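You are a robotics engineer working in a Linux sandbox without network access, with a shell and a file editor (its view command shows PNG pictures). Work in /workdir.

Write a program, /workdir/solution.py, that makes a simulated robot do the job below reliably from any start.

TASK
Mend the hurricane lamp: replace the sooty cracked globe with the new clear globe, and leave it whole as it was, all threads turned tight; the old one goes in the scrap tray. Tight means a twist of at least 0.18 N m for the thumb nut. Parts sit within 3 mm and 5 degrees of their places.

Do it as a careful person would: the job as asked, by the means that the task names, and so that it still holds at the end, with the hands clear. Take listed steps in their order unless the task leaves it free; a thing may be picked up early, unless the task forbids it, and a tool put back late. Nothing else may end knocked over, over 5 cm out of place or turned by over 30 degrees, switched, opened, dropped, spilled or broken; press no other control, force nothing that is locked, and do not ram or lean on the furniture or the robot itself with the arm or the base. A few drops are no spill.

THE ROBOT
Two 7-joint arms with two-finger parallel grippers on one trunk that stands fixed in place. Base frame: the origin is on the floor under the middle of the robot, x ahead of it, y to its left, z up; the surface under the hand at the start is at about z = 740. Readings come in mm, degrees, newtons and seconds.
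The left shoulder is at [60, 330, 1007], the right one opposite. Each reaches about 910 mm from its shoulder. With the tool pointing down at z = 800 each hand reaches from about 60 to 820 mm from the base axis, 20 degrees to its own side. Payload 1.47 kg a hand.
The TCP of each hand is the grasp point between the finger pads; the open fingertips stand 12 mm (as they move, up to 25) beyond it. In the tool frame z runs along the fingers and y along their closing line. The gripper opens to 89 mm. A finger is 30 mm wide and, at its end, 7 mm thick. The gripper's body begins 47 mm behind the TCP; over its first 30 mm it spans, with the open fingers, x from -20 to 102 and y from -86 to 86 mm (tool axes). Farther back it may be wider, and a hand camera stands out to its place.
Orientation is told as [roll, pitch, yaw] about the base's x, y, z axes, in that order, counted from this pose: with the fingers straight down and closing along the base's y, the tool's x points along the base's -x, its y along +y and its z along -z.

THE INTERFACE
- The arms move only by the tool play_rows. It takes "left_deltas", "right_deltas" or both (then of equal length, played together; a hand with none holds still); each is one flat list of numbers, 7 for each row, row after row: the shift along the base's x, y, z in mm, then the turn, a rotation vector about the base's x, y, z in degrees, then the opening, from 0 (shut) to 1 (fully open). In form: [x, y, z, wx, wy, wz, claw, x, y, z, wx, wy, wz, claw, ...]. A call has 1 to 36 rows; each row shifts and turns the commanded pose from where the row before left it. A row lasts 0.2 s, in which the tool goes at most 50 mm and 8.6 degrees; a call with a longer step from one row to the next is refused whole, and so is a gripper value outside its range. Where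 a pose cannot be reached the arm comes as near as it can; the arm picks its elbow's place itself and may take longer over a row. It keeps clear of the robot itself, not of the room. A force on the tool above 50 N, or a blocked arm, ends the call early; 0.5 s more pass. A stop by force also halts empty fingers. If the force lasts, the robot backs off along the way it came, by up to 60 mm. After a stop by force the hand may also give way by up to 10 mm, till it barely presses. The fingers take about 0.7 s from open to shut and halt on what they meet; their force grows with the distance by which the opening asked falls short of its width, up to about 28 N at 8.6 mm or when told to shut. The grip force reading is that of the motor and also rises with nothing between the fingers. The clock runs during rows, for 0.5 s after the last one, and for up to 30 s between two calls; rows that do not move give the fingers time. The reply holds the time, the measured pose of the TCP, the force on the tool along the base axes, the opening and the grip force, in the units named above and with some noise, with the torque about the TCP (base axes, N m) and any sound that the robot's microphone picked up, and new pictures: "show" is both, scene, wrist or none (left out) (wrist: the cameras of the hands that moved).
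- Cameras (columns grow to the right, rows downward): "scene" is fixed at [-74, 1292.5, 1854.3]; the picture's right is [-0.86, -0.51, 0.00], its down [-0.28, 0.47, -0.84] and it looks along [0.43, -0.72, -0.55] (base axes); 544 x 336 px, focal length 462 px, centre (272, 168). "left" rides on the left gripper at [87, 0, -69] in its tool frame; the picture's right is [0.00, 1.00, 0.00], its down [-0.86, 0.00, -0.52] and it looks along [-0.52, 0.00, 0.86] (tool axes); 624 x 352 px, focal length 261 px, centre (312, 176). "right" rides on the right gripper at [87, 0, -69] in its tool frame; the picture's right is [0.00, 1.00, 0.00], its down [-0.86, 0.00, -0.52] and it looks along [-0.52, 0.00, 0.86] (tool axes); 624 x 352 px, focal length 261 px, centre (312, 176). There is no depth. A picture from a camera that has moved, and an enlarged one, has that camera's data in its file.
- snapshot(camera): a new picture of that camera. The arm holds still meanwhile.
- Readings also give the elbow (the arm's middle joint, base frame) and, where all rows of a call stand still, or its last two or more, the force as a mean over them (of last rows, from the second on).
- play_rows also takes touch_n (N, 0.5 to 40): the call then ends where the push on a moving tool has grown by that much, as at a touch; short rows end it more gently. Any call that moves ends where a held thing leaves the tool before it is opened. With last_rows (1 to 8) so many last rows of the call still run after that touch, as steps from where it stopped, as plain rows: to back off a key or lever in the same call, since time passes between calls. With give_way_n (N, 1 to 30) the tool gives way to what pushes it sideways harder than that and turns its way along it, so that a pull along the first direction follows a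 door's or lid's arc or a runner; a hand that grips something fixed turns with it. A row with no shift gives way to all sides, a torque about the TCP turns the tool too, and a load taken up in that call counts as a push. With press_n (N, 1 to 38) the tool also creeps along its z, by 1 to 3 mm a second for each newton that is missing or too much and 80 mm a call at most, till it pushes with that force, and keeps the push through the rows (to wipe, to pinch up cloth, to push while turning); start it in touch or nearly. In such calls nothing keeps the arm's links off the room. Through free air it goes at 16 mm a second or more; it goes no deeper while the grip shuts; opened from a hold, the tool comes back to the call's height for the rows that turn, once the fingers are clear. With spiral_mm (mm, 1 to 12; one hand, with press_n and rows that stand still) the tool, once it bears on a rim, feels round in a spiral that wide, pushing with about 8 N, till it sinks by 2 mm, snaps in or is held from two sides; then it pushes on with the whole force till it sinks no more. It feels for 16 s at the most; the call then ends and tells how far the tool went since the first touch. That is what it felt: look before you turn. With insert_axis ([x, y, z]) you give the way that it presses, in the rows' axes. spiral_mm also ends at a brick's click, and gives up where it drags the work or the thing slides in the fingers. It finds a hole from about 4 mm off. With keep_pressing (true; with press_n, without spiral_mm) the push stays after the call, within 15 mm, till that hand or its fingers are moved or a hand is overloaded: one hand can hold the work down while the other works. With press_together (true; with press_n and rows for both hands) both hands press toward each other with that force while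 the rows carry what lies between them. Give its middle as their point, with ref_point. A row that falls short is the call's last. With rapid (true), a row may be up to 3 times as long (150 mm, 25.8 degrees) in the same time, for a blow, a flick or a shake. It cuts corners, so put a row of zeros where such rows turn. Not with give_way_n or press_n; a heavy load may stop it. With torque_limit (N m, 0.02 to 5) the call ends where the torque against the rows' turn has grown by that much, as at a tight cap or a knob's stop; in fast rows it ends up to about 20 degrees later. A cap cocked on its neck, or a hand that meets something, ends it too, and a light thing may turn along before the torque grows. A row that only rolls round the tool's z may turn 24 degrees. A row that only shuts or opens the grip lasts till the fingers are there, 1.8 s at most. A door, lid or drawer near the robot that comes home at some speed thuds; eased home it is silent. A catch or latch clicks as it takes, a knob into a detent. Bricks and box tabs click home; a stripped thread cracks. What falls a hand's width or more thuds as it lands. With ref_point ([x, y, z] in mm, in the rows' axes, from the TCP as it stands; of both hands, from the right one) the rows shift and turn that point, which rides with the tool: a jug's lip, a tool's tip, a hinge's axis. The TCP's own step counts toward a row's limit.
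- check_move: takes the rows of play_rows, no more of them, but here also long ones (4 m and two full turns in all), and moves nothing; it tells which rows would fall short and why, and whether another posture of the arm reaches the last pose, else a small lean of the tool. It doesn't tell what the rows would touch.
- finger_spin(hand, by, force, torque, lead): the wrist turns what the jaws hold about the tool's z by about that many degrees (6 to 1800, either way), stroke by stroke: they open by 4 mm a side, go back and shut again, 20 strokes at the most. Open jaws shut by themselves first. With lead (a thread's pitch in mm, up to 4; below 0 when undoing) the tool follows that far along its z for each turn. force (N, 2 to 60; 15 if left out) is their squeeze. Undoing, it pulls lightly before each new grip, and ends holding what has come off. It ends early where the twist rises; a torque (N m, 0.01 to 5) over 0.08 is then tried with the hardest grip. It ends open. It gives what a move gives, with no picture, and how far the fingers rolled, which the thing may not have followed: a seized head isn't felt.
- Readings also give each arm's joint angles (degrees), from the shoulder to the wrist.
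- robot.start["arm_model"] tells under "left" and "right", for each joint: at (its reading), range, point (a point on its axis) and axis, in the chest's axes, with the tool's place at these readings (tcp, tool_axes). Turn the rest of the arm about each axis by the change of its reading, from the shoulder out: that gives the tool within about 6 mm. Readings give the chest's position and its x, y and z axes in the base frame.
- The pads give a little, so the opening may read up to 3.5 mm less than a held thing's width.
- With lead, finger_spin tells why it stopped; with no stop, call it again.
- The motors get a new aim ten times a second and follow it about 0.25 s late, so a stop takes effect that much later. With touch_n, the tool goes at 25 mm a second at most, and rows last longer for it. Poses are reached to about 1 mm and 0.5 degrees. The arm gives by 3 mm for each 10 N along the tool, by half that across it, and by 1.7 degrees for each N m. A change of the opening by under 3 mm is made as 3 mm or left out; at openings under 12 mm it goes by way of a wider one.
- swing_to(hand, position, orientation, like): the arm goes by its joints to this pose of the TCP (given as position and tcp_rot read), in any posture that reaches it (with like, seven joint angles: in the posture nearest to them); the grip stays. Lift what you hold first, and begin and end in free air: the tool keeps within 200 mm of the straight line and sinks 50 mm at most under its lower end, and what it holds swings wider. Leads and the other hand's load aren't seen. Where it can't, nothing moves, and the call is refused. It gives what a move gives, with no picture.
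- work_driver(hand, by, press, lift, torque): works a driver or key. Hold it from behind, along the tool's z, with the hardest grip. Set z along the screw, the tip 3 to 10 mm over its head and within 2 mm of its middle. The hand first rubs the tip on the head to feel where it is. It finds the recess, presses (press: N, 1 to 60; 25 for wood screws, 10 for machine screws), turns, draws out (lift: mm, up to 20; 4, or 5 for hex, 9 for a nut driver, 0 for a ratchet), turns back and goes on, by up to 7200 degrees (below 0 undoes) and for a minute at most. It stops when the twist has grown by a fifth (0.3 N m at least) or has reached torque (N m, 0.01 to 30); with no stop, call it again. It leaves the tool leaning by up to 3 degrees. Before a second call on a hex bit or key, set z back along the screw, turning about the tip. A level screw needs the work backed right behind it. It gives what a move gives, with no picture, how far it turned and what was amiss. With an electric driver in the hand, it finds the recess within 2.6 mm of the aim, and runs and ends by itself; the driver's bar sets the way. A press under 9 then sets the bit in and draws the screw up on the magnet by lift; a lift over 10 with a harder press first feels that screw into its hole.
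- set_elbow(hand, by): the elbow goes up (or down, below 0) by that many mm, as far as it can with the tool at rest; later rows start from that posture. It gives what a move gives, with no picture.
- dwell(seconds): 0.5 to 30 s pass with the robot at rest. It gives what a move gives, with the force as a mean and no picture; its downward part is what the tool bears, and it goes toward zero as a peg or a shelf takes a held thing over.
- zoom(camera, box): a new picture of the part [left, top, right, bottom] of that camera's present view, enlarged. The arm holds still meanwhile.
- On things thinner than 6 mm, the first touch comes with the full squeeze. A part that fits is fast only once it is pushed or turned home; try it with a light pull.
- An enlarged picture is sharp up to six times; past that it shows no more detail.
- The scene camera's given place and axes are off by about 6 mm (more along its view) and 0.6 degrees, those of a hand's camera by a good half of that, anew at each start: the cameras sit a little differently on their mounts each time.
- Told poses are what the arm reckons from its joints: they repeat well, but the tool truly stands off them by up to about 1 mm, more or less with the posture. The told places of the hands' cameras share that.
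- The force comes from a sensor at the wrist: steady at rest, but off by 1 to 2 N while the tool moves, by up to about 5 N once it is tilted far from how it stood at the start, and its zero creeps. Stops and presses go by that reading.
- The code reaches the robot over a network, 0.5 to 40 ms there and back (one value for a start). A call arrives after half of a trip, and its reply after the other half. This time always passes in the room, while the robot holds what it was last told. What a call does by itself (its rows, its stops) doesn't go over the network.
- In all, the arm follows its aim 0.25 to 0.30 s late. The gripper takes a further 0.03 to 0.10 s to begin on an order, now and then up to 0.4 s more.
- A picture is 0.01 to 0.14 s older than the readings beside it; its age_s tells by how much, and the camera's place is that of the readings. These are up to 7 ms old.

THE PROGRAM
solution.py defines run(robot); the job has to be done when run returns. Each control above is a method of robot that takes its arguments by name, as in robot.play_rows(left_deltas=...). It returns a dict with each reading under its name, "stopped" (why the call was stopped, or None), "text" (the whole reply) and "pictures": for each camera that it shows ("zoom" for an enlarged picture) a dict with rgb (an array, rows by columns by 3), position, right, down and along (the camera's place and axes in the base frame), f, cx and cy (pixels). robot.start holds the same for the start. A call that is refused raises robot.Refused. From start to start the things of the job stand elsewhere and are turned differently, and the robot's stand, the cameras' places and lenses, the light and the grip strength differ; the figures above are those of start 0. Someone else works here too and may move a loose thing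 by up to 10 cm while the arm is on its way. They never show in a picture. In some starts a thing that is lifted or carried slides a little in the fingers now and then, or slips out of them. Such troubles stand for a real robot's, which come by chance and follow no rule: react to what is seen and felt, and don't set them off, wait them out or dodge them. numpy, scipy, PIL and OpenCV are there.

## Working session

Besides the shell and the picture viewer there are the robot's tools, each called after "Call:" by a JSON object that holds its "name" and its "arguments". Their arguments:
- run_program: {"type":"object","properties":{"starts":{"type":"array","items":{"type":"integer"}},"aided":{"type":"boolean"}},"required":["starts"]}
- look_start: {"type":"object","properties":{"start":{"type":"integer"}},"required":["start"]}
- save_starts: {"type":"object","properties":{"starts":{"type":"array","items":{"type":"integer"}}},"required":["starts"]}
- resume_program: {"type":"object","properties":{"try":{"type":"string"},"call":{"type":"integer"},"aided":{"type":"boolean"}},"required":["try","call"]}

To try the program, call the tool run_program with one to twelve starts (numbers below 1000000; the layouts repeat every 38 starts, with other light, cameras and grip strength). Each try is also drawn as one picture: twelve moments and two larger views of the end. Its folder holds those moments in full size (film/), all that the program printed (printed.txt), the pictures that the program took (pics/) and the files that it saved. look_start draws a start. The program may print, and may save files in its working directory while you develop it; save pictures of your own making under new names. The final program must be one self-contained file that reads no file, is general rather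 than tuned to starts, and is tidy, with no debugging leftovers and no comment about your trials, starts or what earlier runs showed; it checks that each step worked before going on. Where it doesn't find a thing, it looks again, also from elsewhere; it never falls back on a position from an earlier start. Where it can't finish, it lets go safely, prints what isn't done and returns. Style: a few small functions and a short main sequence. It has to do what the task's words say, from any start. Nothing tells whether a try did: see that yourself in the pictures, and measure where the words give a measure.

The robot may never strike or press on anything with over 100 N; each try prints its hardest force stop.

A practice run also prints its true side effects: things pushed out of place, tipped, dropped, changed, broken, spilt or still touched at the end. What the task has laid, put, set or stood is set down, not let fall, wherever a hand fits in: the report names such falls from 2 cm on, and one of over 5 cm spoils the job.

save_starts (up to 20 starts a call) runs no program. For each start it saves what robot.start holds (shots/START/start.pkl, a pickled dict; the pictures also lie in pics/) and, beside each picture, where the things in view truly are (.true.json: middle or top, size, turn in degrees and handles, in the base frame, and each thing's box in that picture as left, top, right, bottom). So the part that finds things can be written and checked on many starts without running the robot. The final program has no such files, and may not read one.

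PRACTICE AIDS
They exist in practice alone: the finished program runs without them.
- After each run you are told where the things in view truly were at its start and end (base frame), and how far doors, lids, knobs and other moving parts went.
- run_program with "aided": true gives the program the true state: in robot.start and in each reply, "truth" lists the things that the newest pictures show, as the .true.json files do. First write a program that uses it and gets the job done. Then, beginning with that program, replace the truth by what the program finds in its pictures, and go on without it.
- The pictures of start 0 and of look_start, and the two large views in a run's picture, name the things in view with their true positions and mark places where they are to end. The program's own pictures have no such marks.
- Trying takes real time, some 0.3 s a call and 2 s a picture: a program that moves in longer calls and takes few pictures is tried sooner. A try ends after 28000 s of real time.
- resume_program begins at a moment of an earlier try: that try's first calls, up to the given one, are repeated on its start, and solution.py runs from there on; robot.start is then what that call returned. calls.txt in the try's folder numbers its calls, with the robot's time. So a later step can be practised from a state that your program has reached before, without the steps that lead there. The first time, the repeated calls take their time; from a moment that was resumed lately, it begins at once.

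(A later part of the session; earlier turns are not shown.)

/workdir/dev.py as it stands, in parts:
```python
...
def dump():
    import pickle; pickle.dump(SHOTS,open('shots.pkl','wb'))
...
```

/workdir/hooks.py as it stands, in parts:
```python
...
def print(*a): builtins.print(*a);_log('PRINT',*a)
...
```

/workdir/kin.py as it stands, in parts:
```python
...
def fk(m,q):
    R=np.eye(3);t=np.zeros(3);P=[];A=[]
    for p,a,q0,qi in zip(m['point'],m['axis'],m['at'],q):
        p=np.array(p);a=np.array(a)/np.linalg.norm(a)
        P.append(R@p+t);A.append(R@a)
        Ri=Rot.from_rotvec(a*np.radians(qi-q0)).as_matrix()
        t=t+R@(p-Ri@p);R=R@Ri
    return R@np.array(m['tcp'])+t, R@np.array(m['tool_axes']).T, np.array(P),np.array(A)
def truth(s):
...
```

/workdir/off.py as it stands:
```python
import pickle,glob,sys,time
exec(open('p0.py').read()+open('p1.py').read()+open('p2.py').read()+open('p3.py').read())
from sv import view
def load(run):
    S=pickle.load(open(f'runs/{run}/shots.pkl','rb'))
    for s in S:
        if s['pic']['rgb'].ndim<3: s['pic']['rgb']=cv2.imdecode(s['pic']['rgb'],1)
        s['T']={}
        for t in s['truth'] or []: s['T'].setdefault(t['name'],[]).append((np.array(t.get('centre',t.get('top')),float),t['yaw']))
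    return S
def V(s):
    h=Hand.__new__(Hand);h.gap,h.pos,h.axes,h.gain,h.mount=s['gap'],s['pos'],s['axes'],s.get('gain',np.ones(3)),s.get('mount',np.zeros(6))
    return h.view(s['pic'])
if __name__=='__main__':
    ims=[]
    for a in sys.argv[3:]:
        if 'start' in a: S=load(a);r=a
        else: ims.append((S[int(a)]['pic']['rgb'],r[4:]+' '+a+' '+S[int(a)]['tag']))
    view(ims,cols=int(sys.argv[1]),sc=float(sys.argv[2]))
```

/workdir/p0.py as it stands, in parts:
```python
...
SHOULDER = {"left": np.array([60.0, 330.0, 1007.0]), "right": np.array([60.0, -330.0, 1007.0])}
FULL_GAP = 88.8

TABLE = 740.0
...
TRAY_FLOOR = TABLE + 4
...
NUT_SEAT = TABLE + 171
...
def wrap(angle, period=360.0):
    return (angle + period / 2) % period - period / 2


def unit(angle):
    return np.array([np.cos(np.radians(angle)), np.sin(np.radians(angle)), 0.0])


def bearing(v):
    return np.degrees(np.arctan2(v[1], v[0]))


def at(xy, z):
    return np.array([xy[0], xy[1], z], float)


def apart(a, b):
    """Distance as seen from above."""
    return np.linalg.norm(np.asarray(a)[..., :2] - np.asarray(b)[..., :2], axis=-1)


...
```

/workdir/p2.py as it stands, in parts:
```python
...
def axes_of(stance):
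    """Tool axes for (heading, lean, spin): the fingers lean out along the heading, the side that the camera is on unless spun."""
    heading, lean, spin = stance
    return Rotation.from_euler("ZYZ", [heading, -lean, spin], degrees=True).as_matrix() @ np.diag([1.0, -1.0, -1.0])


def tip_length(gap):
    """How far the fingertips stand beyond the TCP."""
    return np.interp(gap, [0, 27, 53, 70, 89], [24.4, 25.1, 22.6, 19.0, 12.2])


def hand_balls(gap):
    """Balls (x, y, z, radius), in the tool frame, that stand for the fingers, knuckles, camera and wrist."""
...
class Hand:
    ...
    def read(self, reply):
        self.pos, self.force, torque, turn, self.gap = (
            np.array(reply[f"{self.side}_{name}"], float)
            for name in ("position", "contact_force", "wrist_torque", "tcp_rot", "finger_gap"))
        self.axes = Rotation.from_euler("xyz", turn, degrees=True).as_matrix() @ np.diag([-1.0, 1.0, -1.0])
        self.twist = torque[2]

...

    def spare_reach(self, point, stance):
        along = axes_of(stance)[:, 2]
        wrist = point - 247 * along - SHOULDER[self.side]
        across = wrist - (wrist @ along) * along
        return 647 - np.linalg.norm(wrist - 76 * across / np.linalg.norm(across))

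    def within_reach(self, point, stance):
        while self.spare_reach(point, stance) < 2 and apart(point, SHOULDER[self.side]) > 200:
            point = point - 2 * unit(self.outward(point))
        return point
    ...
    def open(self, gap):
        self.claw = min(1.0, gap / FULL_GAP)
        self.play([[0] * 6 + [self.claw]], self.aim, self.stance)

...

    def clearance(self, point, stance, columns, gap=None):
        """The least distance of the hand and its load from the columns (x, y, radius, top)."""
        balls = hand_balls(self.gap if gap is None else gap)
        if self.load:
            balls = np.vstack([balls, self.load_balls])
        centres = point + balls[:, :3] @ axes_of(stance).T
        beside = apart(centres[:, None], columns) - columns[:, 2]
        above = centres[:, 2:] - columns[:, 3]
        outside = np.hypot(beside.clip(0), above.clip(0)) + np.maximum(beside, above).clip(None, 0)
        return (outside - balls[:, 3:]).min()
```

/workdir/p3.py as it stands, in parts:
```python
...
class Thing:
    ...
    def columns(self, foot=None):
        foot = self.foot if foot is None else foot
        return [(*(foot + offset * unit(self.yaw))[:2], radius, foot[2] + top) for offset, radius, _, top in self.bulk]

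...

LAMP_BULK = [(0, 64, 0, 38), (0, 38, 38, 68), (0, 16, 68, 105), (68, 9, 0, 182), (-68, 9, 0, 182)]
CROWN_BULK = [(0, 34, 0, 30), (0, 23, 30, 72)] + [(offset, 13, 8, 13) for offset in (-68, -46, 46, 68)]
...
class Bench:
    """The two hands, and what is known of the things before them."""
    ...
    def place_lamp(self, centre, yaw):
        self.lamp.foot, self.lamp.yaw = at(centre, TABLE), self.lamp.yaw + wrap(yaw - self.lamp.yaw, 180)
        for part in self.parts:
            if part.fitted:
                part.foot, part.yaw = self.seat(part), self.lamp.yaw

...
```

View /workdir/v/a.png

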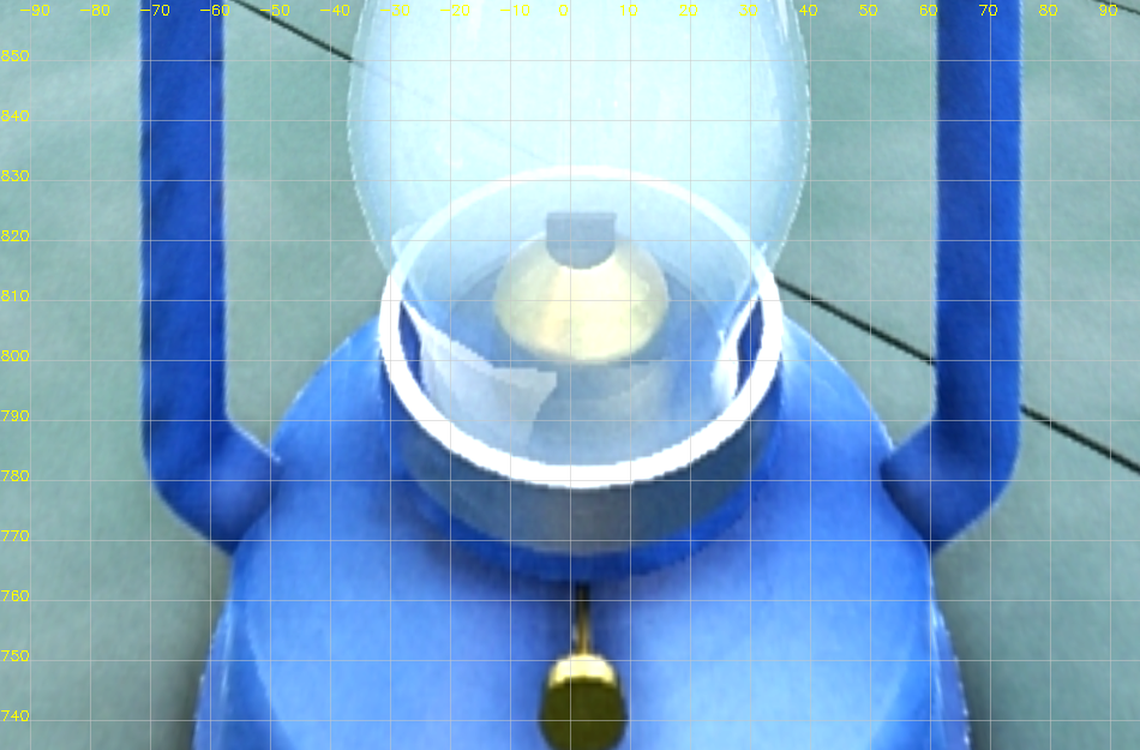

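```bash
cd /workdir && cp p2.py p2_old.py && cp p3.py p3_old.py && python - <<'E'
s=open('p2.py').read()
def rep(a,b):
    global s
    assert s.count(a)==1,a
    s=s.replace(a,b)
rep('''    def spare_reach(self, point, stance):
        along = axes_of(stance)[:, 2]
        wrist = point - 247 * along - SHOULDER[self.side]
        across = wrist - (wrist @ along) * along
        return 647 - np.linalg.norm(wrist - 76 * across / np.linalg.norm(across))

    def within_reach(self, point, stance):
        while self.spare_reach(point, stance) < 2 and apart(point, SHOULDER[self.side]) > 200:
''','''    def stretch(self, point, stance):
        """How far the wrist joint is from the shoulder in this pose."""
        along = axes_of(stance)[:, 2]
        wrist = point - 247 * along - SHOULDER[self.side]
        across = wrist - (wrist @ along) * along
        return np.linalg.norm(wrist - 76 * across / np.linalg.norm(across))

    def reaches(self, point, stance):
        return FOLDED < self.stretch(point, stance) < STRETCHED

    def within_reach(self, point, stance):
        while self.stretch(point, stance) > STRETCHED and apart(point, SHOULDER[self.side]) > 200:
''')
a=s.index("    def clearance(")
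s=s[:a]+'''    def clearance(self, point, stance, columns, gap=None):
        """The least distance of the hand, its load and its forearm from upright columns (x, y, radius, bottom, top)."""
        balls = hand_balls(self.gap if gap is None else gap)
        if self.load:
            balls = np.vstack([balls, self.load_balls])
        axes = axes_of(stance)
        forearm = np.linspace(point - 247 * axes[:, 2], SHOULDER[self.side], 8)[:4]
        centres, radii = np.vstack([point + balls[:, :3] @ axes.T, forearm]), np.append(balls[:, 3], [60] * 4)
        beside = apart(centres[:, None], columns) - columns[:, 2]
        beyond = np.maximum(columns[:, 3] - centres[:, 2:], centres[:, 2:] - columns[:, 4])
        outside = np.hypot(beside.clip(0), beyond.clip(0)) + np.maximum(beside, beyond).clip(None, 0)
        return (outside - radii[:, None]).min()

    def way_clearance(self, start, end, columns, gap=None):
        """The least clearance on the straight way between two poses (point, stance)."""
        count = int(np.linalg.norm(end[0] - start[0]) / 10 + abs(end[1] - start[1]).sum() / 6) + 2
        way = zip(np.linspace(start[0], end[0], count), np.linspace(start[1], end[1], count))
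        return min(self.clearance(point, stance, columns, gap) for point, stance in way)
'''
open('p2.py','w').write(s)
s=open('p0.py').read()
rep("FULL_GAP = 88.8\n","FOLDED, STRETCHED = 245.0, 645.0\nFULL_GAP = 88.8\n")
open('p0.py','w').write(s)
s=open('p3.py').read()
rep("""        return [(*(foot + offset * unit(self.yaw))[:2], radius, foot[2] + top) for offset, radius, _, top in self.bulk]""",
"""        return [(*(foot + offset * unit(self.yaw))[:2], radius, foot[2] + bottom, foot[2] + top)
                for offset, radius, bottom, top in self.bulk]""")
rep("LAMP_BULK = [(0, 64, 0, 38), (0, 38, 38, 68), (0, 16, 68, 105), (68, 9, 0, 182), (-68, 9, 0, 182)]",
"LAMP_BULK = [(0, 64, 0, 22), (0, 52, 22, 32), (0, 36, 32, 66), (0, 16, 66, 105), (68, 7, 30, 182), (-68, 7, 30, 182)]")
open('p3.py','w').write(s)
E
cat > t.py <<'E'
from off import *
import kin
def post_grips(bench, nut):
    hand = bench.right
    for owner in bench.nuts:
        post = bench.post(owner)
        outward = hand.outward(post)
        inward = outward + wrap(bearing(bench.lamp.foot - post) - outward)
        for height, swivel, lean in product((85, 110, 135), range(-60, 61, 10), (45, 55, 65, 75, 85)):
            stance = np.array([outward + swivel, lean, 180])
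            yield 0 if owner is nut else 2, at(post, TABLE + height) - 10 * axes_of(stance)[:, 2], stance
        for lean in (48, 56):
          if abs(inward-outward)<70:
            stance = np.array([inward, lean, 180])
            yield 1, at(post + 16 * unit(inward), TABLE + 42.5) - tip_length(14) * axes_of(stance)[:, 2], stance
def best(bench,nut):
    hand=bench.right
    x,y,_=bench.post(nut)
    columns=np.vstack([bench.columns(),(x,y,42,NUT_SEAT,1300),(x,y,110,NUT_SEAT+70,1300),(x,y,2000,0,TABLE-5)])
    rated=[]
    for firm,point,stance in post_grips(bench,nut):
        back=point-70*axes_of(stance)[:,2];top=at(back,1100)
        if all(hand.reaches(p,stance) for p in (point,back,top)):
            room=hand.clearance(point,stance,columns,32)
            if room>2:
                room=min(room,hand.way_clearance((point,stance),(back,stance),columns,32),hand.way_clearance((top,stance),(back,stance),bench.columns(),32))
                if room>2: rated.append((10*firm+min(room,7)-abs(stance[0]-hand.outward(point))/40+min(STRETCHED-hand.stretch(point,stance),30)/15,firm,room,point,stance))
    return max(rated,key=lambda e:e[0]) if rated else None,len(rated)
class Rb: pass
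out={}
for s in range(38):
    r=Rb();r.start=pickle.load(open(f'shots/{s}/start.pkl','rb'));b=Bench(r);o=kin.truth(s)
    b.place_lamp(*o['lamp tank']);b.tray.foot=at(o['scrap tray'][0],TABLE);b.new.foot=at(o['clear globe'][0],TABLE)
    near,far=sorted(b.nuts,key=lambda n:apart(b.post(n),SHOULDER['right']))
    line='%2d '%s;t=time.time()
    for ph in (0,1):
        if ph: b.new.foot=b.old.foot;b.old.foot=at(b.tray.foot,TRAY_FLOOR)
        for nut in (near,far):
            e,n=best(b,nut);out[s,ph,nut is near]=e
            line+='| none ' if e is None else '| f%d room%4.1f z%d sw%4d l%d st%d n%3d '%(e[1],e[2],e[3][2],e[4][0]-b.right.outward(e[3]),e[4][1],b.right.stretch(e[3],e[4]),n)
    print(line,'%.1f'%(time.time()-t))
pickle.dump(out,open('grips.pkl','wb'))
E
python t.py
```

```text
 0 | f2 room 4.2 z879 sw -30 l65 st444 n 28 | f2 room 4.8 z879 sw -10 l65 st381 n 25 | f2 room 4.2 z879 sw -30 l65 st444 n 76 | f2 room 8.5 z877 sw  50 l75 st446 n 94  1.0
 1 | f2 room 4.2 z879 sw  20 l65 st541 n 59 | f2 room 6.9 z877 sw -60 l75 st626 n 61 | f2 room 4.2 z879 sw  20 l65 st541 n 54 | f2 room 6.9 z877 sw -60 l75 st626 n 57  1.2
 2 | f2 room 4.7 z879 sw -40 l65 st557 n 60 | f2 room 7.7 z877 sw  40 l75 st494 n 78 | f2 room 4.7 z879 sw -40 l65 st557 n 35 | f2 room 8.1 z879 sw  50 l65 st526 n 43  1.2
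 3 | f0 room 6.5 z877 sw -30 l75 st355 n 27 | f2 room 6.6 z882 sw   0 l45 st361 n 46 | f1 room 8.6 z799 sw   4 l48 st374 n 83 | f2 room 8.5 z832 sw   0 l45 st365 n130  1.4
 4 | f0 room 4.8 z877 sw -10 l75 st379 n 26 | f2 room 4.8 z877 sw -10 l75 st379 n 45 | f1 room 8.6 z799 sw  32 l48 st427 n 82 | f2 room 6.8 z877 sw   0 l75 st388 n134  1.2
 5 | f2 room 4.5 z879 sw  20 l65 st529 n 64 | f2 room 8.5 z877 sw -60 l75 st597 n 73 | f2 room 4.5 z879 sw  20 l65 st529 n 78 | f2 room 8.5 z877 sw -60 l75 st597 n 87  1.3
 6 | f1 room 3.2 z799 sw   6 l48 st433 n 46 | f2 room 8.5 z857 sw   0 l45 st423 n 86 | f1 room 8.6 z799 sw   6 l48 st433 n 81 | f2 room 8.5 z832 sw   0 l45 st425 n130  1.6
 7 | f2 room 2.2 z880 sw -60 l55 st474 n 12 | f2 room 4.1 z879 sw -40 l65 st296 n 21 | f2 room 2.2 z880 sw -60 l55 st474 n 38 | f2 room 8.5 z832 sw  30 l45 st300 n 64  0.7
 8 | f2 room 3.1 z879 sw -60 l65 st457 n 38 | f2 room 8.5 z832 sw  30 l45 st289 n 65 | f2 room 3.1 z879 sw -60 l65 st457 n 38 | f2 room 8.5 z832 sw  30 l45 st289 n 65  0.9
 9 | f0 room 7.5 z877 sw -20 l75 st611 n 37 | f2 room 7.5 z877 sw -20 l75 st611 n 55 | f0 room 7.5 z877 sw -20 l75 st611 n 46 | f2 room 7.5 z877 sw -20 l75 st611 n 64  0.8
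10 | f0 room 8.2 z877 sw  60 l75 st600 n 23 | f2 room 8.2 z877 sw  60 l75 st600 n 42 | f1 room 8.5 z799 sw  34 l48 st556 n 79 | f2 room 8.5 z877 sw  10 l75 st505 n128  1.1
11 | f0 room 7.1 z877 sw   0 l75 st432 n 50 | f2 room 7.1 z877 sw   0 l75 st432 n 84 | f1 room 8.6 z799 sw  31 l48 st471 n 84 | f2 room 7.1 z877 sw   0 l75 st432 n138  1.4
12 | f2 room 5.2 z879 sw -30 l65 st547 n 55 | f2 room 8.4 z877 sw  50 l75 st547 n 71 | f2 room 5.2 z879 sw -30 l65 st547 n 49 | f2 room 7.4 z857 sw  60 l45 st596 n 57  1.1
13 | f2 room 5.2 z879 sw -50 l65 st548 n 38 | f2 room 7.3 z880 sw  60 l55 st503 n 47 | f2 room 5.2 z879 sw -50 l65 st548 n 72 | f2 room 8.5 z877 sw  30 l75 st410 n103  1.2
14 | f2 room 3.8 z880 sw  50 l55 st565 n 79 | f2 room 8.2 z877 sw -30 l75 st423 n109 | f2 room 4.9 z877 sw  50 l75 st555 n 78 | f2 room 8.2 z877 sw -30 l75 st423 n108  1.5
15 | f2 room 4.6 z879 sw  30 l65 st546 n 62 | f2 room 7.5 z877 sw -50 l75 st556 n 73 | f2 room 4.6 z879 sw  30 l65 st546 n 68 | f2 room 7.5 z877 sw -50 l75 st556 n 80  1.2
16 | f2 room 5.2 z879 sw -30 l65 st497 n 75 | f2 room 8.2 z877 sw  50 l75 st501 n 90 | f2 room 5.2 z879 sw -30 l65 st497 n 75 | f2 room 8.2 z877 sw  50 l75 st501 n 90  1.3
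17 | f0 room 8.5 z829 sw  20 l65 st527 n 42 | f2 room 8.5 z857 sw  10 l45 st540 n 81 | f1 room 8.6 z799 sw   8 l48 st546 n 77 | f2 room 8.5 z832 sw   0 l45 st539 n126  1.4
18 | f2 room 5.2 z879 sw -50 l65 st551 n 28 | f2 room 5.1 z879 sw -30 l65 st416 n 33 | f2 room 5.2 z879 sw -50 l65 st551 n 88 | f2 room 8.5 z877 sw  30 l75 st412 n121  1.1
19 | f0 room 6.7 z877 sw   0 l75 st344 n 40 | f2 room 6.7 z877 sw   0 l75 st344 n 66 | f1 room 8.5 z799 sw  24 l48 st370 n 88 | f2 room 8.1 z850 sw   0 l85 st339 n140  1.4
20 | f2 room 6.1 z877 sw  60 l75 st583 n 55 | f2 room 6.6 z877 sw -60 l75 st580 n 63 | f2 room 4.2 z879 sw  10 l65 st486 n 60 | f2 room 6.6 z877 sw -60 l75 st580 n 68  1.2
21 | f2 room 4.1 z879 sw -50 l65 st583 n 35 | f2 room 7.3 z879 sw  30 l65 st444 n 63 | f2 room 4.1 z879 sw -50 l65 st583 n 61 | f2 room 7.1 z877 sw  20 l75 st429 n 95  1.2
22 | f2 room 5.2 z879 sw -50 l65 st522 n 46 | f2 room 5.2 z879 sw -30 l65 st388 n 54 | f2 room 5.2 z879 sw -50 l65 st522 n 88 | f2 room 8.5 z877 sw  30 l75 st384 n118  1.2
23 | f2 room 4.7 z879 sw -20 l65 st529 n 57 | f2 room 8.5 z877 sw  60 l75 st597 n 66 | f2 room 4.7 z879 sw -20 l65 st529 n 53 | f2 room 5.2 z879 sw   0 l65 st500 n 57  1.1
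24 | f1 room 8.6 z799 sw  43 l48 st564 n 65 | f2 room 8.2 z877 sw  20 l75 st494 n111 | f1 room 8.6 z799 sw  43 l48 st564 n 76 | f2 room 8.5 z877 sw  20 l75 st494 n122  1.4
25 | f2 room 4.8 z877 sw -60 l75 st527 n 58 | f2 room 8.2 z877 sw  20 l75 st328 n 83 | f2 room 4.8 z877 sw -60 l75 st527 n 84 | f2 room 8.2 z877 sw  20 l75 st328 n124  1.3
26 | f1 room 8.6 z799 sw  17 l48 st535 n 78 | f2 room 7.6 z829 sw   0 l65 st512 n129 | f1 room 8.6 z799 sw  17 l48 st535 n 89 | f2 room 7.6 z829 sw   0 l65 st512 n140  1.5
27 | f2 room 2.9 z879 sw -60 l65 st625 n 45 | f2 room 7.1 z880 sw  20 l55 st429 n 90 | f2 room 2.9 z879 sw -60 l65 st625 n 56 | f2 room 7.9 z877 sw  10 l75 st420 n 93  1.2
28 | f2 room 5.0 z877 sw -60 l75 st631 n 32 | f2 room 7.6 z857 sw  50 l45 st516 n 53 | f2 room 5.0 z877 sw -60 l75 st631 n 80 | f2 room 8.5 z877 sw  20 l75 st433 n125  1.2
29 | f1 room 8.5 z799 sw  25 l48 st445 n 71 | f2 room 8.3 z877 sw   0 l75 st415 n123 | f1 room 8.5 z799 sw  25 l48 st445 n 76 | f2 room 7.7 z850 sw   0 l85 st414 n125  1.5
30 | f1 room 5.0 z799 sw  41 l48 st611 n 53 | f2 room 7.2 z877 sw  10 l75 st548 n 92 | f1 room 5.0 z799 sw  41 l48 st611 n 59 | f2 room 7.2 z877 sw  10 l75 st548 n 98  1.1
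31 | f2 room 5.1 z879 sw -50 l65 st509 n 51 | f2 room 8.5 z877 sw  30 l75 st369 n 81 | f2 room 5.1 z879 sw -50 l65 st509 n 54 | f2 room 8.5 z877 sw  30 l75 st369 n 72  1.1
32 | f2 room 2.9 z879 sw -50 l65 st637 n 31 | f2 room 6.3 z882 sw  30 l45 st522 n 52 | f2 room 2.9 z879 sw -50 l65 st637 n 75 | f2 room 7.7 z877 sw  20 l75 st480 n114  1.1
33 | f2 room 5.0 z879 sw -20 l65 st612 n 40 | f2 room 4.5 z879 sw   0 l65 st588 n 44 | f2 room 5.0 z879 sw -20 l65 st612 n 34 | f2 room 4.5 z879 sw   0 l65 st588 n 36  0.8
34 | f2 room 4.5 z879 sw -20 l65 st403 n 47 | f2 room 8.2 z877 sw  60 l75 st479 n 45 | f2 room 4.5 z879 sw -20 l65 st403 n 72 | f2 room 8.2 z877 sw  60 l75 st479 n 80  1.1
35 | f2 room 4.9 z879 sw -20 l65 st471 n 61 | f2 room 8.4 z877 sw  60 l75 st543 n 70 | f2 room 4.9 z879 sw -20 l65 st471 n 62 | f2 room 4.9 z879 sw   0 l65 st444 n 71  1.1
36 | f1 room 8.5 z799 sw   0 l48 st488 n 53 | f2 room 8.5 z832 sw   0 l45 st483 n 92 | f1 room 8.5 z799 sw   0 l48 st488 n 78 | f2 room 8.5 z832 sw   0 l45 st483 n126  1.4
37 | f0 room 4.3 z877 sw -20 l75 st586 n  9 | f2 room 4.7 z879 sw -20 l65 st589 n 17 | f0 room 8.3 z877 sw  40 l75 st615 n 39 | f2 room 8.3 z877 sw  40 l75 st615 n 55  0.5
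```

```bash
cd /workdir && cat > t2.py <<'E'
from off import *
import kin
out=pickle.load(open('grips.pkl','rb'))
m=pickle.load(open('shots/0/start.pkl','rb'))['arm_model']['right']
lo=np.array([-175,-116,-175,-3,-175,-95,-175]);hi=np.array([175,118,175,164,175,178,175])
def ik(p,R,like):
    def f(q):
        t,A,_,_=kin.fk(m,q)
        return np.r_[t+[0,0,1007]-p,300*Rotation.from_matrix(A@R.T).as_rotvec(),0.01*(q-like)]
    r=least_squares(f,np.clip(like,lo+9,hi-9),bounds=(lo+8,hi-8))
    return r.x,np.linalg.norm(r.fun[:6]),kin.fk(m,r.x)[2]+[0,0,1007]
for s in (1,3,5,7,9,12,17,27,28,30,32,33,37):
    for near in (True,False):
        e=out[s,1,near];p,st=e[3],e[4];o=bearing(p-SHOULDER['right']);line='%2d sw%4d l%d st%d'%(s,st[0]-o,st[1],0)
        for like in ([o,-10,0,100,0,0,160],[o,-10,0,100,0,0,-160],[o,-10,0,100,150,60,0]):
            q,err,P=ik(p,axes_of(st),np.array(like,float))
            line+=' | %s e%.0f elb%d wr%d'%(q.round().astype(int),err,P[3][2],P[5][2])
        print(line)
E
python t2.py
```

```text
 1 sw  20 l65 st0 | [  5  65  46  88 -25 -15 153] e0 elb1098 wr922 | [   8   64   36   80  -60  -16 -167] e0 elb1094 wr916 | [ 44  48  -5  79 117  24  55] e0 elb1165 wr1023
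 1 sw -60 l75 st0 | [ 70  85   7  27  90 -66 110] e94 elb980 wr926 | [ 88  77 -50  51 -34  53 -75] e0 elb1038 wr960 | [ 70  85   7  27  90 -66 110] e94 elb980 wr926
 3 sw   4 l48 st0 | [ 30  35  16 133   2 -34 167] e0 elb1219 wr909 | [  51   34  -10  132  -17  -35 -167] e0 elb1220 wr909 | [ 48  29   0 113 164  10  13] e0 elb1239 wr1019
 3 sw   0 l45 st0 | [ 38  26  12 134  12 -26 167] e0 elb1248 wr954 | [  56   26  -12  134  -12  -26 -167] e0 elb1248 wr954 | [ 54  26  -6 110 167   1  16] e0 elb1248 wr1058
 5 sw  20 l65 st0 | [  0  63  45  92 -27 -17 157] e0 elb1106 wr920 | [   6   61   32   84  -57  -19 -167] e0 elb1109 wr916 | [ 40  45  -4  83 119  24  52] e0 elb1175 wr1026
 5 sw -60 l75 st0 | [ 68  85   8  27  90 -69 110] e71 elb979 wr924 | [ 93  72 -54  68 -34  47 -71] e0 elb1065 wr965 | [ 68  85   8  27  90 -69 110] e71 elb979 wr925
 7 sw -60 l55 st0 | [ 65  64  29  61  94 -79 117] e0 elb1095 wr994 | [105  36 -41 106 -50  41 -66] e0 elb1220 wr1047 | [ 93  66 -35  55 153 -58  97] e0 elb1087 wr1015
 7 sw  30 l45 st0 | [ 47  10  -2 137 105  24  49] e0 elb1286 wr1042 | [  30   24   -5  135  -76  -38 -150] e0 elb1252 wr959 | [ 48  10  -3 137 105  24  49] e0 elb1286 wr1042
 9 sw -20 l75 st0 | [ 83  93 -66  50  90  -5 167] e17 elb971 wr871 | [  83   88  -66   61   22   -8 -127] e0 elb994 wr897 | [ 83  93 -66  50  90  -5 167] e17 elb971 wr871
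 9 sw -20 l75 st0 | [ 83  93 -66  50  90  -5 167] e17 elb971 wr871 | [  83   88  -66   61   22   -8 -127] e0 elb994 wr897 | [ 83  93 -66  50  90  -5 167] e17 elb971 wr871
12 sw -30 l65 st0 | [ 63  80  19  28  89 -48  90] e3 elb1009 wr982 | [  98   73  -62   88   14   -2 -125] e0 elb1070 wr943 | [ 64  80  16  28  92 -47  90] e3 elb1009 wr982
12 sw  60 l45 st0 | [11 58 34 69 20 47 93] e0 elb1127 wr1028 | [  -3   60   43   96  -90  -10 -167] e149 elb1121 wr920 | [ 49  58 -33  65  79  70  75] e0 elb1125 wr1045
17 sw   8 l48 st0 | [ 26  56  17  88   0  -9 161] e0 elb1130 wr910 | [  25   56   13   86  -32   -9 -167] e0 elb1126 wr909 | [ 56  57 -19  77  97  13  93] e0 elb1126 wr961
17 sw   0 l45 st0 | [ 42  49  -1  90  15  -4 167] e0 elb1160 wr954 | [  37   49    1   90  -15   -4 -167] e0 elb1160 wr954 | [ 36  70  16  34 157 -33  11] e0 elb1059 wr1059
27 sw -60 l65 st0 | [ 51  82  18  27  90 -66 104] e92 elb999 wr969 | [ 69  72 -44  53 -29  52 -82] e0 elb1062 wr992 | [ 51  82  18  27  90 -66 104] e92 elb999 wr969
27 sw  10 l75 st0 | [  3  48  24 120 -17 -56 167] e0 elb1167 wr869 | [  31   46  -10  118  -20  -62 -167] e0 elb1173 wr869 | [ 27  27   0 117 160  40  12] e0 elb1243 wr1013
28 sw -60 l75 st0 | [ 55  85   7  27  90 -65 110] e97 elb981 wr926 | [ 71  78 -49  48 -33  54 -76] e0 elb1032 wr959 | [ 55  85   7  27  90 -65 110] e97 elb981 wr926
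28 sw  20 l75 st0 | [-11  55  35 113 -37 -45 167] e0 elb1139 wr869 | [  16   49    1  109  -40  -57 -166] e0 elb1158 wr870 | [ 25  31  -1 112 141  43  24] e0 elb1232 wr1008
30 sw  41 l48 st0 | [ 18  70  37  62  14  26 108] e0 elb1067 wr946 | [   0   80   58   78  -90   10 -167] e90 elb1032 wr891 | [ 52  69 -32  57  90  52  85] e0 elb1070 wr968
30 sw  10 l75 st0 | [ 21  64  27  85 -19 -36 167] e0 elb1093 wr869 | [  35   62    2   82  -25  -40 -167] e0 elb1100 wr869 | [ 41  49   1  79 154  25  21] e0 elb1159 wr1010
32 sw -50 l65 st0 | [ 67  81  15  27  90 -55 101] e95 elb1001 wr967 | [ 80  77 -45  44 -27  43 -90] e0 elb1038 wr983 | [ 67  81  15  27  90 -55 101] e95 elb1001 wr967
32 sw  20 l75 st0 | [  7  62  38 101 -39 -37 167] e0 elb1109 wr869 | [  31   55    3   95  -43  -50 -162] e0 elb1131 wr871 | [ 42  38   0 100 139  39  28] e0 elb1206 wr1006
33 sw -20 l65 st0 | [ 86  89 -69  56  90   8 167] e19 elb994 wr915 | [  77   76  -49   61    5   -1 -131] e0 elb1046 wr937 | [ 61  78  10  33  90 -29  93] e37 elb1017 wr970
33 sw   0 l65 st0 | [ 40  62   6  72   9 -20 167] e0 elb1098 wr916 | [  44   62   -6   72   -9  -20 -167] e0 elb1098 wr916 | [ 45  68   5  40 140  -9  37] e0 elb1069 wr1038
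37 sw  40 l75 st0 | [ 5 83 67 59 18 21 84] e0 elb1020 wr948 | [  24   85    2   28  -90  -46 -110] e67 elb981 wr919 | [ 40  67 -17  54 110  55  65] e0 elb1075 wr972
37 sw  40 l75 st0 | [ 5 83 67 59 18 21 84] e0 elb1020 wr948 | [  24   85    2   28  -90  -46 -110] e67 elb981 wr919 | [ 40  67 -17  54 110  55  65] e0 elb1075 wr972
```

```bash
cd /workdir && cat > t3.py <<'E'
exec(open('t2.py').read().split('for s in (1,3')[0])
bad=0
for key,e in out.items():
    p,st=e[3],e[4];o=bearing(p-SHOULDER['right']);sw=st[0]-o;sg=1 if sw>=0 else -1
    q=np.array([o,30,0,90,130*sg,30,40*sg],float)
    back=p-70*axes_of(st)[:,2];line='%s sw%4d l%d'%(key,sw,st[1]);worst=0
    for pt in (at(back,1100),back,p):
        q,err,P=ik(pt,axes_of(st),q);worst=max(worst,err)
    mar=np.minimum(q-lo,hi-q).min()
    if worst>1 or mar<12 or key[0]%6==0 and key[1]: print(line,q.round().astype(int),'err %.0f margin %d elb %d wr %d'%(worst,mar,P[3][2],P[5][2]))
E
python t3.py
```

```text
(0, 1, True) sw -30 l65 [  58   30    5  108 -115   39  -44] err 0 margin 56 elb 1233 wr 1033
(0, 1, False) sw  50 l75 [ 31  33  -7 110 100  68  39] err 0 margin 54 elb 1223 wr 998
(3, 0, False) sw   0 l45 [167 -65 -92 123  63 -57  80] err 19 margin 8 elb 1127 wr 1066
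(3, 1, True) sw   4 l48 [ 167  -41 -127  118  167   10  -22] err 68 margin 8 elb 1208 wr 1005
(3, 1, False) sw   0 l45 [167 -81 -92 124  52 -64  76] err 23 margin 8 elb 1049 wr 1018
(4, 0, True) sw -10 l75 [ -79  -42  119  123 -167   34   29] err 0 margin 8 elb 1205 wr 1005
(4, 0, False) sw -10 l75 [ -79  -42  119  123 -167   34   29] err 0 margin 8 elb 1205 wr 1005
(4, 1, False) sw   0 l75 [116  84 -80 128 167  47  91] err 18 margin 8 elb 1028 wr 959
(6, 0, False) sw   0 l45 [ 37  34   2  92 166  -9  14] err 0 margin 8 elb 1221 wr 1083
(6, 1, True) sw   6 l48 [ 16  42  23 119   8 -26 155] err 0 margin 19 elb 1193 wr 912
(6, 1, False) sw   0 l45 [ 39  36   0  93 167  -6  15] err 0 margin 8 elb 1214 wr 1058
(11, 0, True) sw   0 l75 [106  84 -80 117 167  44  91] err 14 margin 8 elb 1025 wr 955
(11, 0, False) sw   0 l75 [106  84 -80 117 167  44  91] err 14 margin 8 elb 1025 wr 955
(11, 1, False) sw   0 l75 [106  84 -80 117 167  44  91] err 14 margin 8 elb 1025 wr 955
(12, 1, True) sw -30 l65 [  50   48   10   80 -107   37  -60] err 0 margin 67 elb 1164 wr 1017
(12, 1, False) sw  60 l45 [ 46  57 -28  65  75  68  75] err 0 margin 61 elb 1129 wr 1045
(17, 1, False) sw   0 l45 [ 22  84  85  43  75 -51  34] err 19 margin 34 elb 1034 wr 1051
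(18, 1, True) sw -50 l65 [ 52  48  11  81 -91  59 -60] err 0 margin 70 elb 1165 wr 1018
(18, 1, False) sw  30 l75 [ 32  28  -5 117 126  52  30] err 0 margin 47 elb 1240 wr 1004
(19, 0, True) sw   0 l75 [117  84 -81 138 167  50  92] err 21 margin 8 elb 1030 wr 963
(19, 0, False) sw   0 l75 [117  84 -81 138 167  50  92] err 21 margin 8 elb 1030 wr 963
(19, 1, False) sw   0 l85 [-39  53  61 139 167  63 -41] err 0 margin 8 elb 1164 wr 929
(23, 1, False) sw   0 l65 [ 53  44 -22  86 164  13  30] err 0 margin 11 elb 1184 wr 1043
(24, 1, True) sw  43 l48 [ 47  55 -19  76  85  47  73] err 0 margin 62 elb 1133 wr 980
(24, 1, False) sw  20 l75 [ 40  40  -5  96 138  39  31] err 0 margin 36 elb 1197 wr 1004
(26, 0, False) sw   0 l65 [ 75  52 -31  86 165  19  38] err 0 margin 10 elb 1153 wr 987
(26, 1, False) sw   0 l65 [ 75  52 -31  86 165  19  38] err 0 margin 10 elb 1153 wr 987
(27, 1, False) sw  10 l75 [ 155  -45 -125  113  167   30  -28] err 0 margin 8 elb 1192 wr 1006
(29, 0, False) sw   0 l75 [115  84 -80 121 167  46  91] err 15 margin 8 elb 1026 wr 957
(29, 1, False) sw   0 l85 [-25  69  65 122 167  54 -53] err 0 margin 8 elb 1092 wr 917
(30, 1, True) sw  41 l48 [ 49  67 -25  57  84  48  85] err 0 margin 50 elb 1075 wr 968
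(30, 1, False) sw  10 l75 [ 47  49  -7  80 153  27  27] err 0 margin 21 elb 1159 wr 1007
(35, 1, False) sw   0 l65 [ 75  37 -36 103 164  21  35] err 0 margin 10 elb 1214 wr 1039
(36, 0, True) sw   0 l48 [  44   49   -1   77 -166   -6  -15] err 0 margin 9 elb 1157 wr 1018
(36, 1, True) sw   0 l48 [  44   49   -1   77 -166   -6  -15] err 0 margin 9 elb 1157 wr 1018
(36, 1, False) sw   0 l45 [ 44  48   6  73 159 -15  19] err 0 margin 15 elb 1165 wr 1057
```

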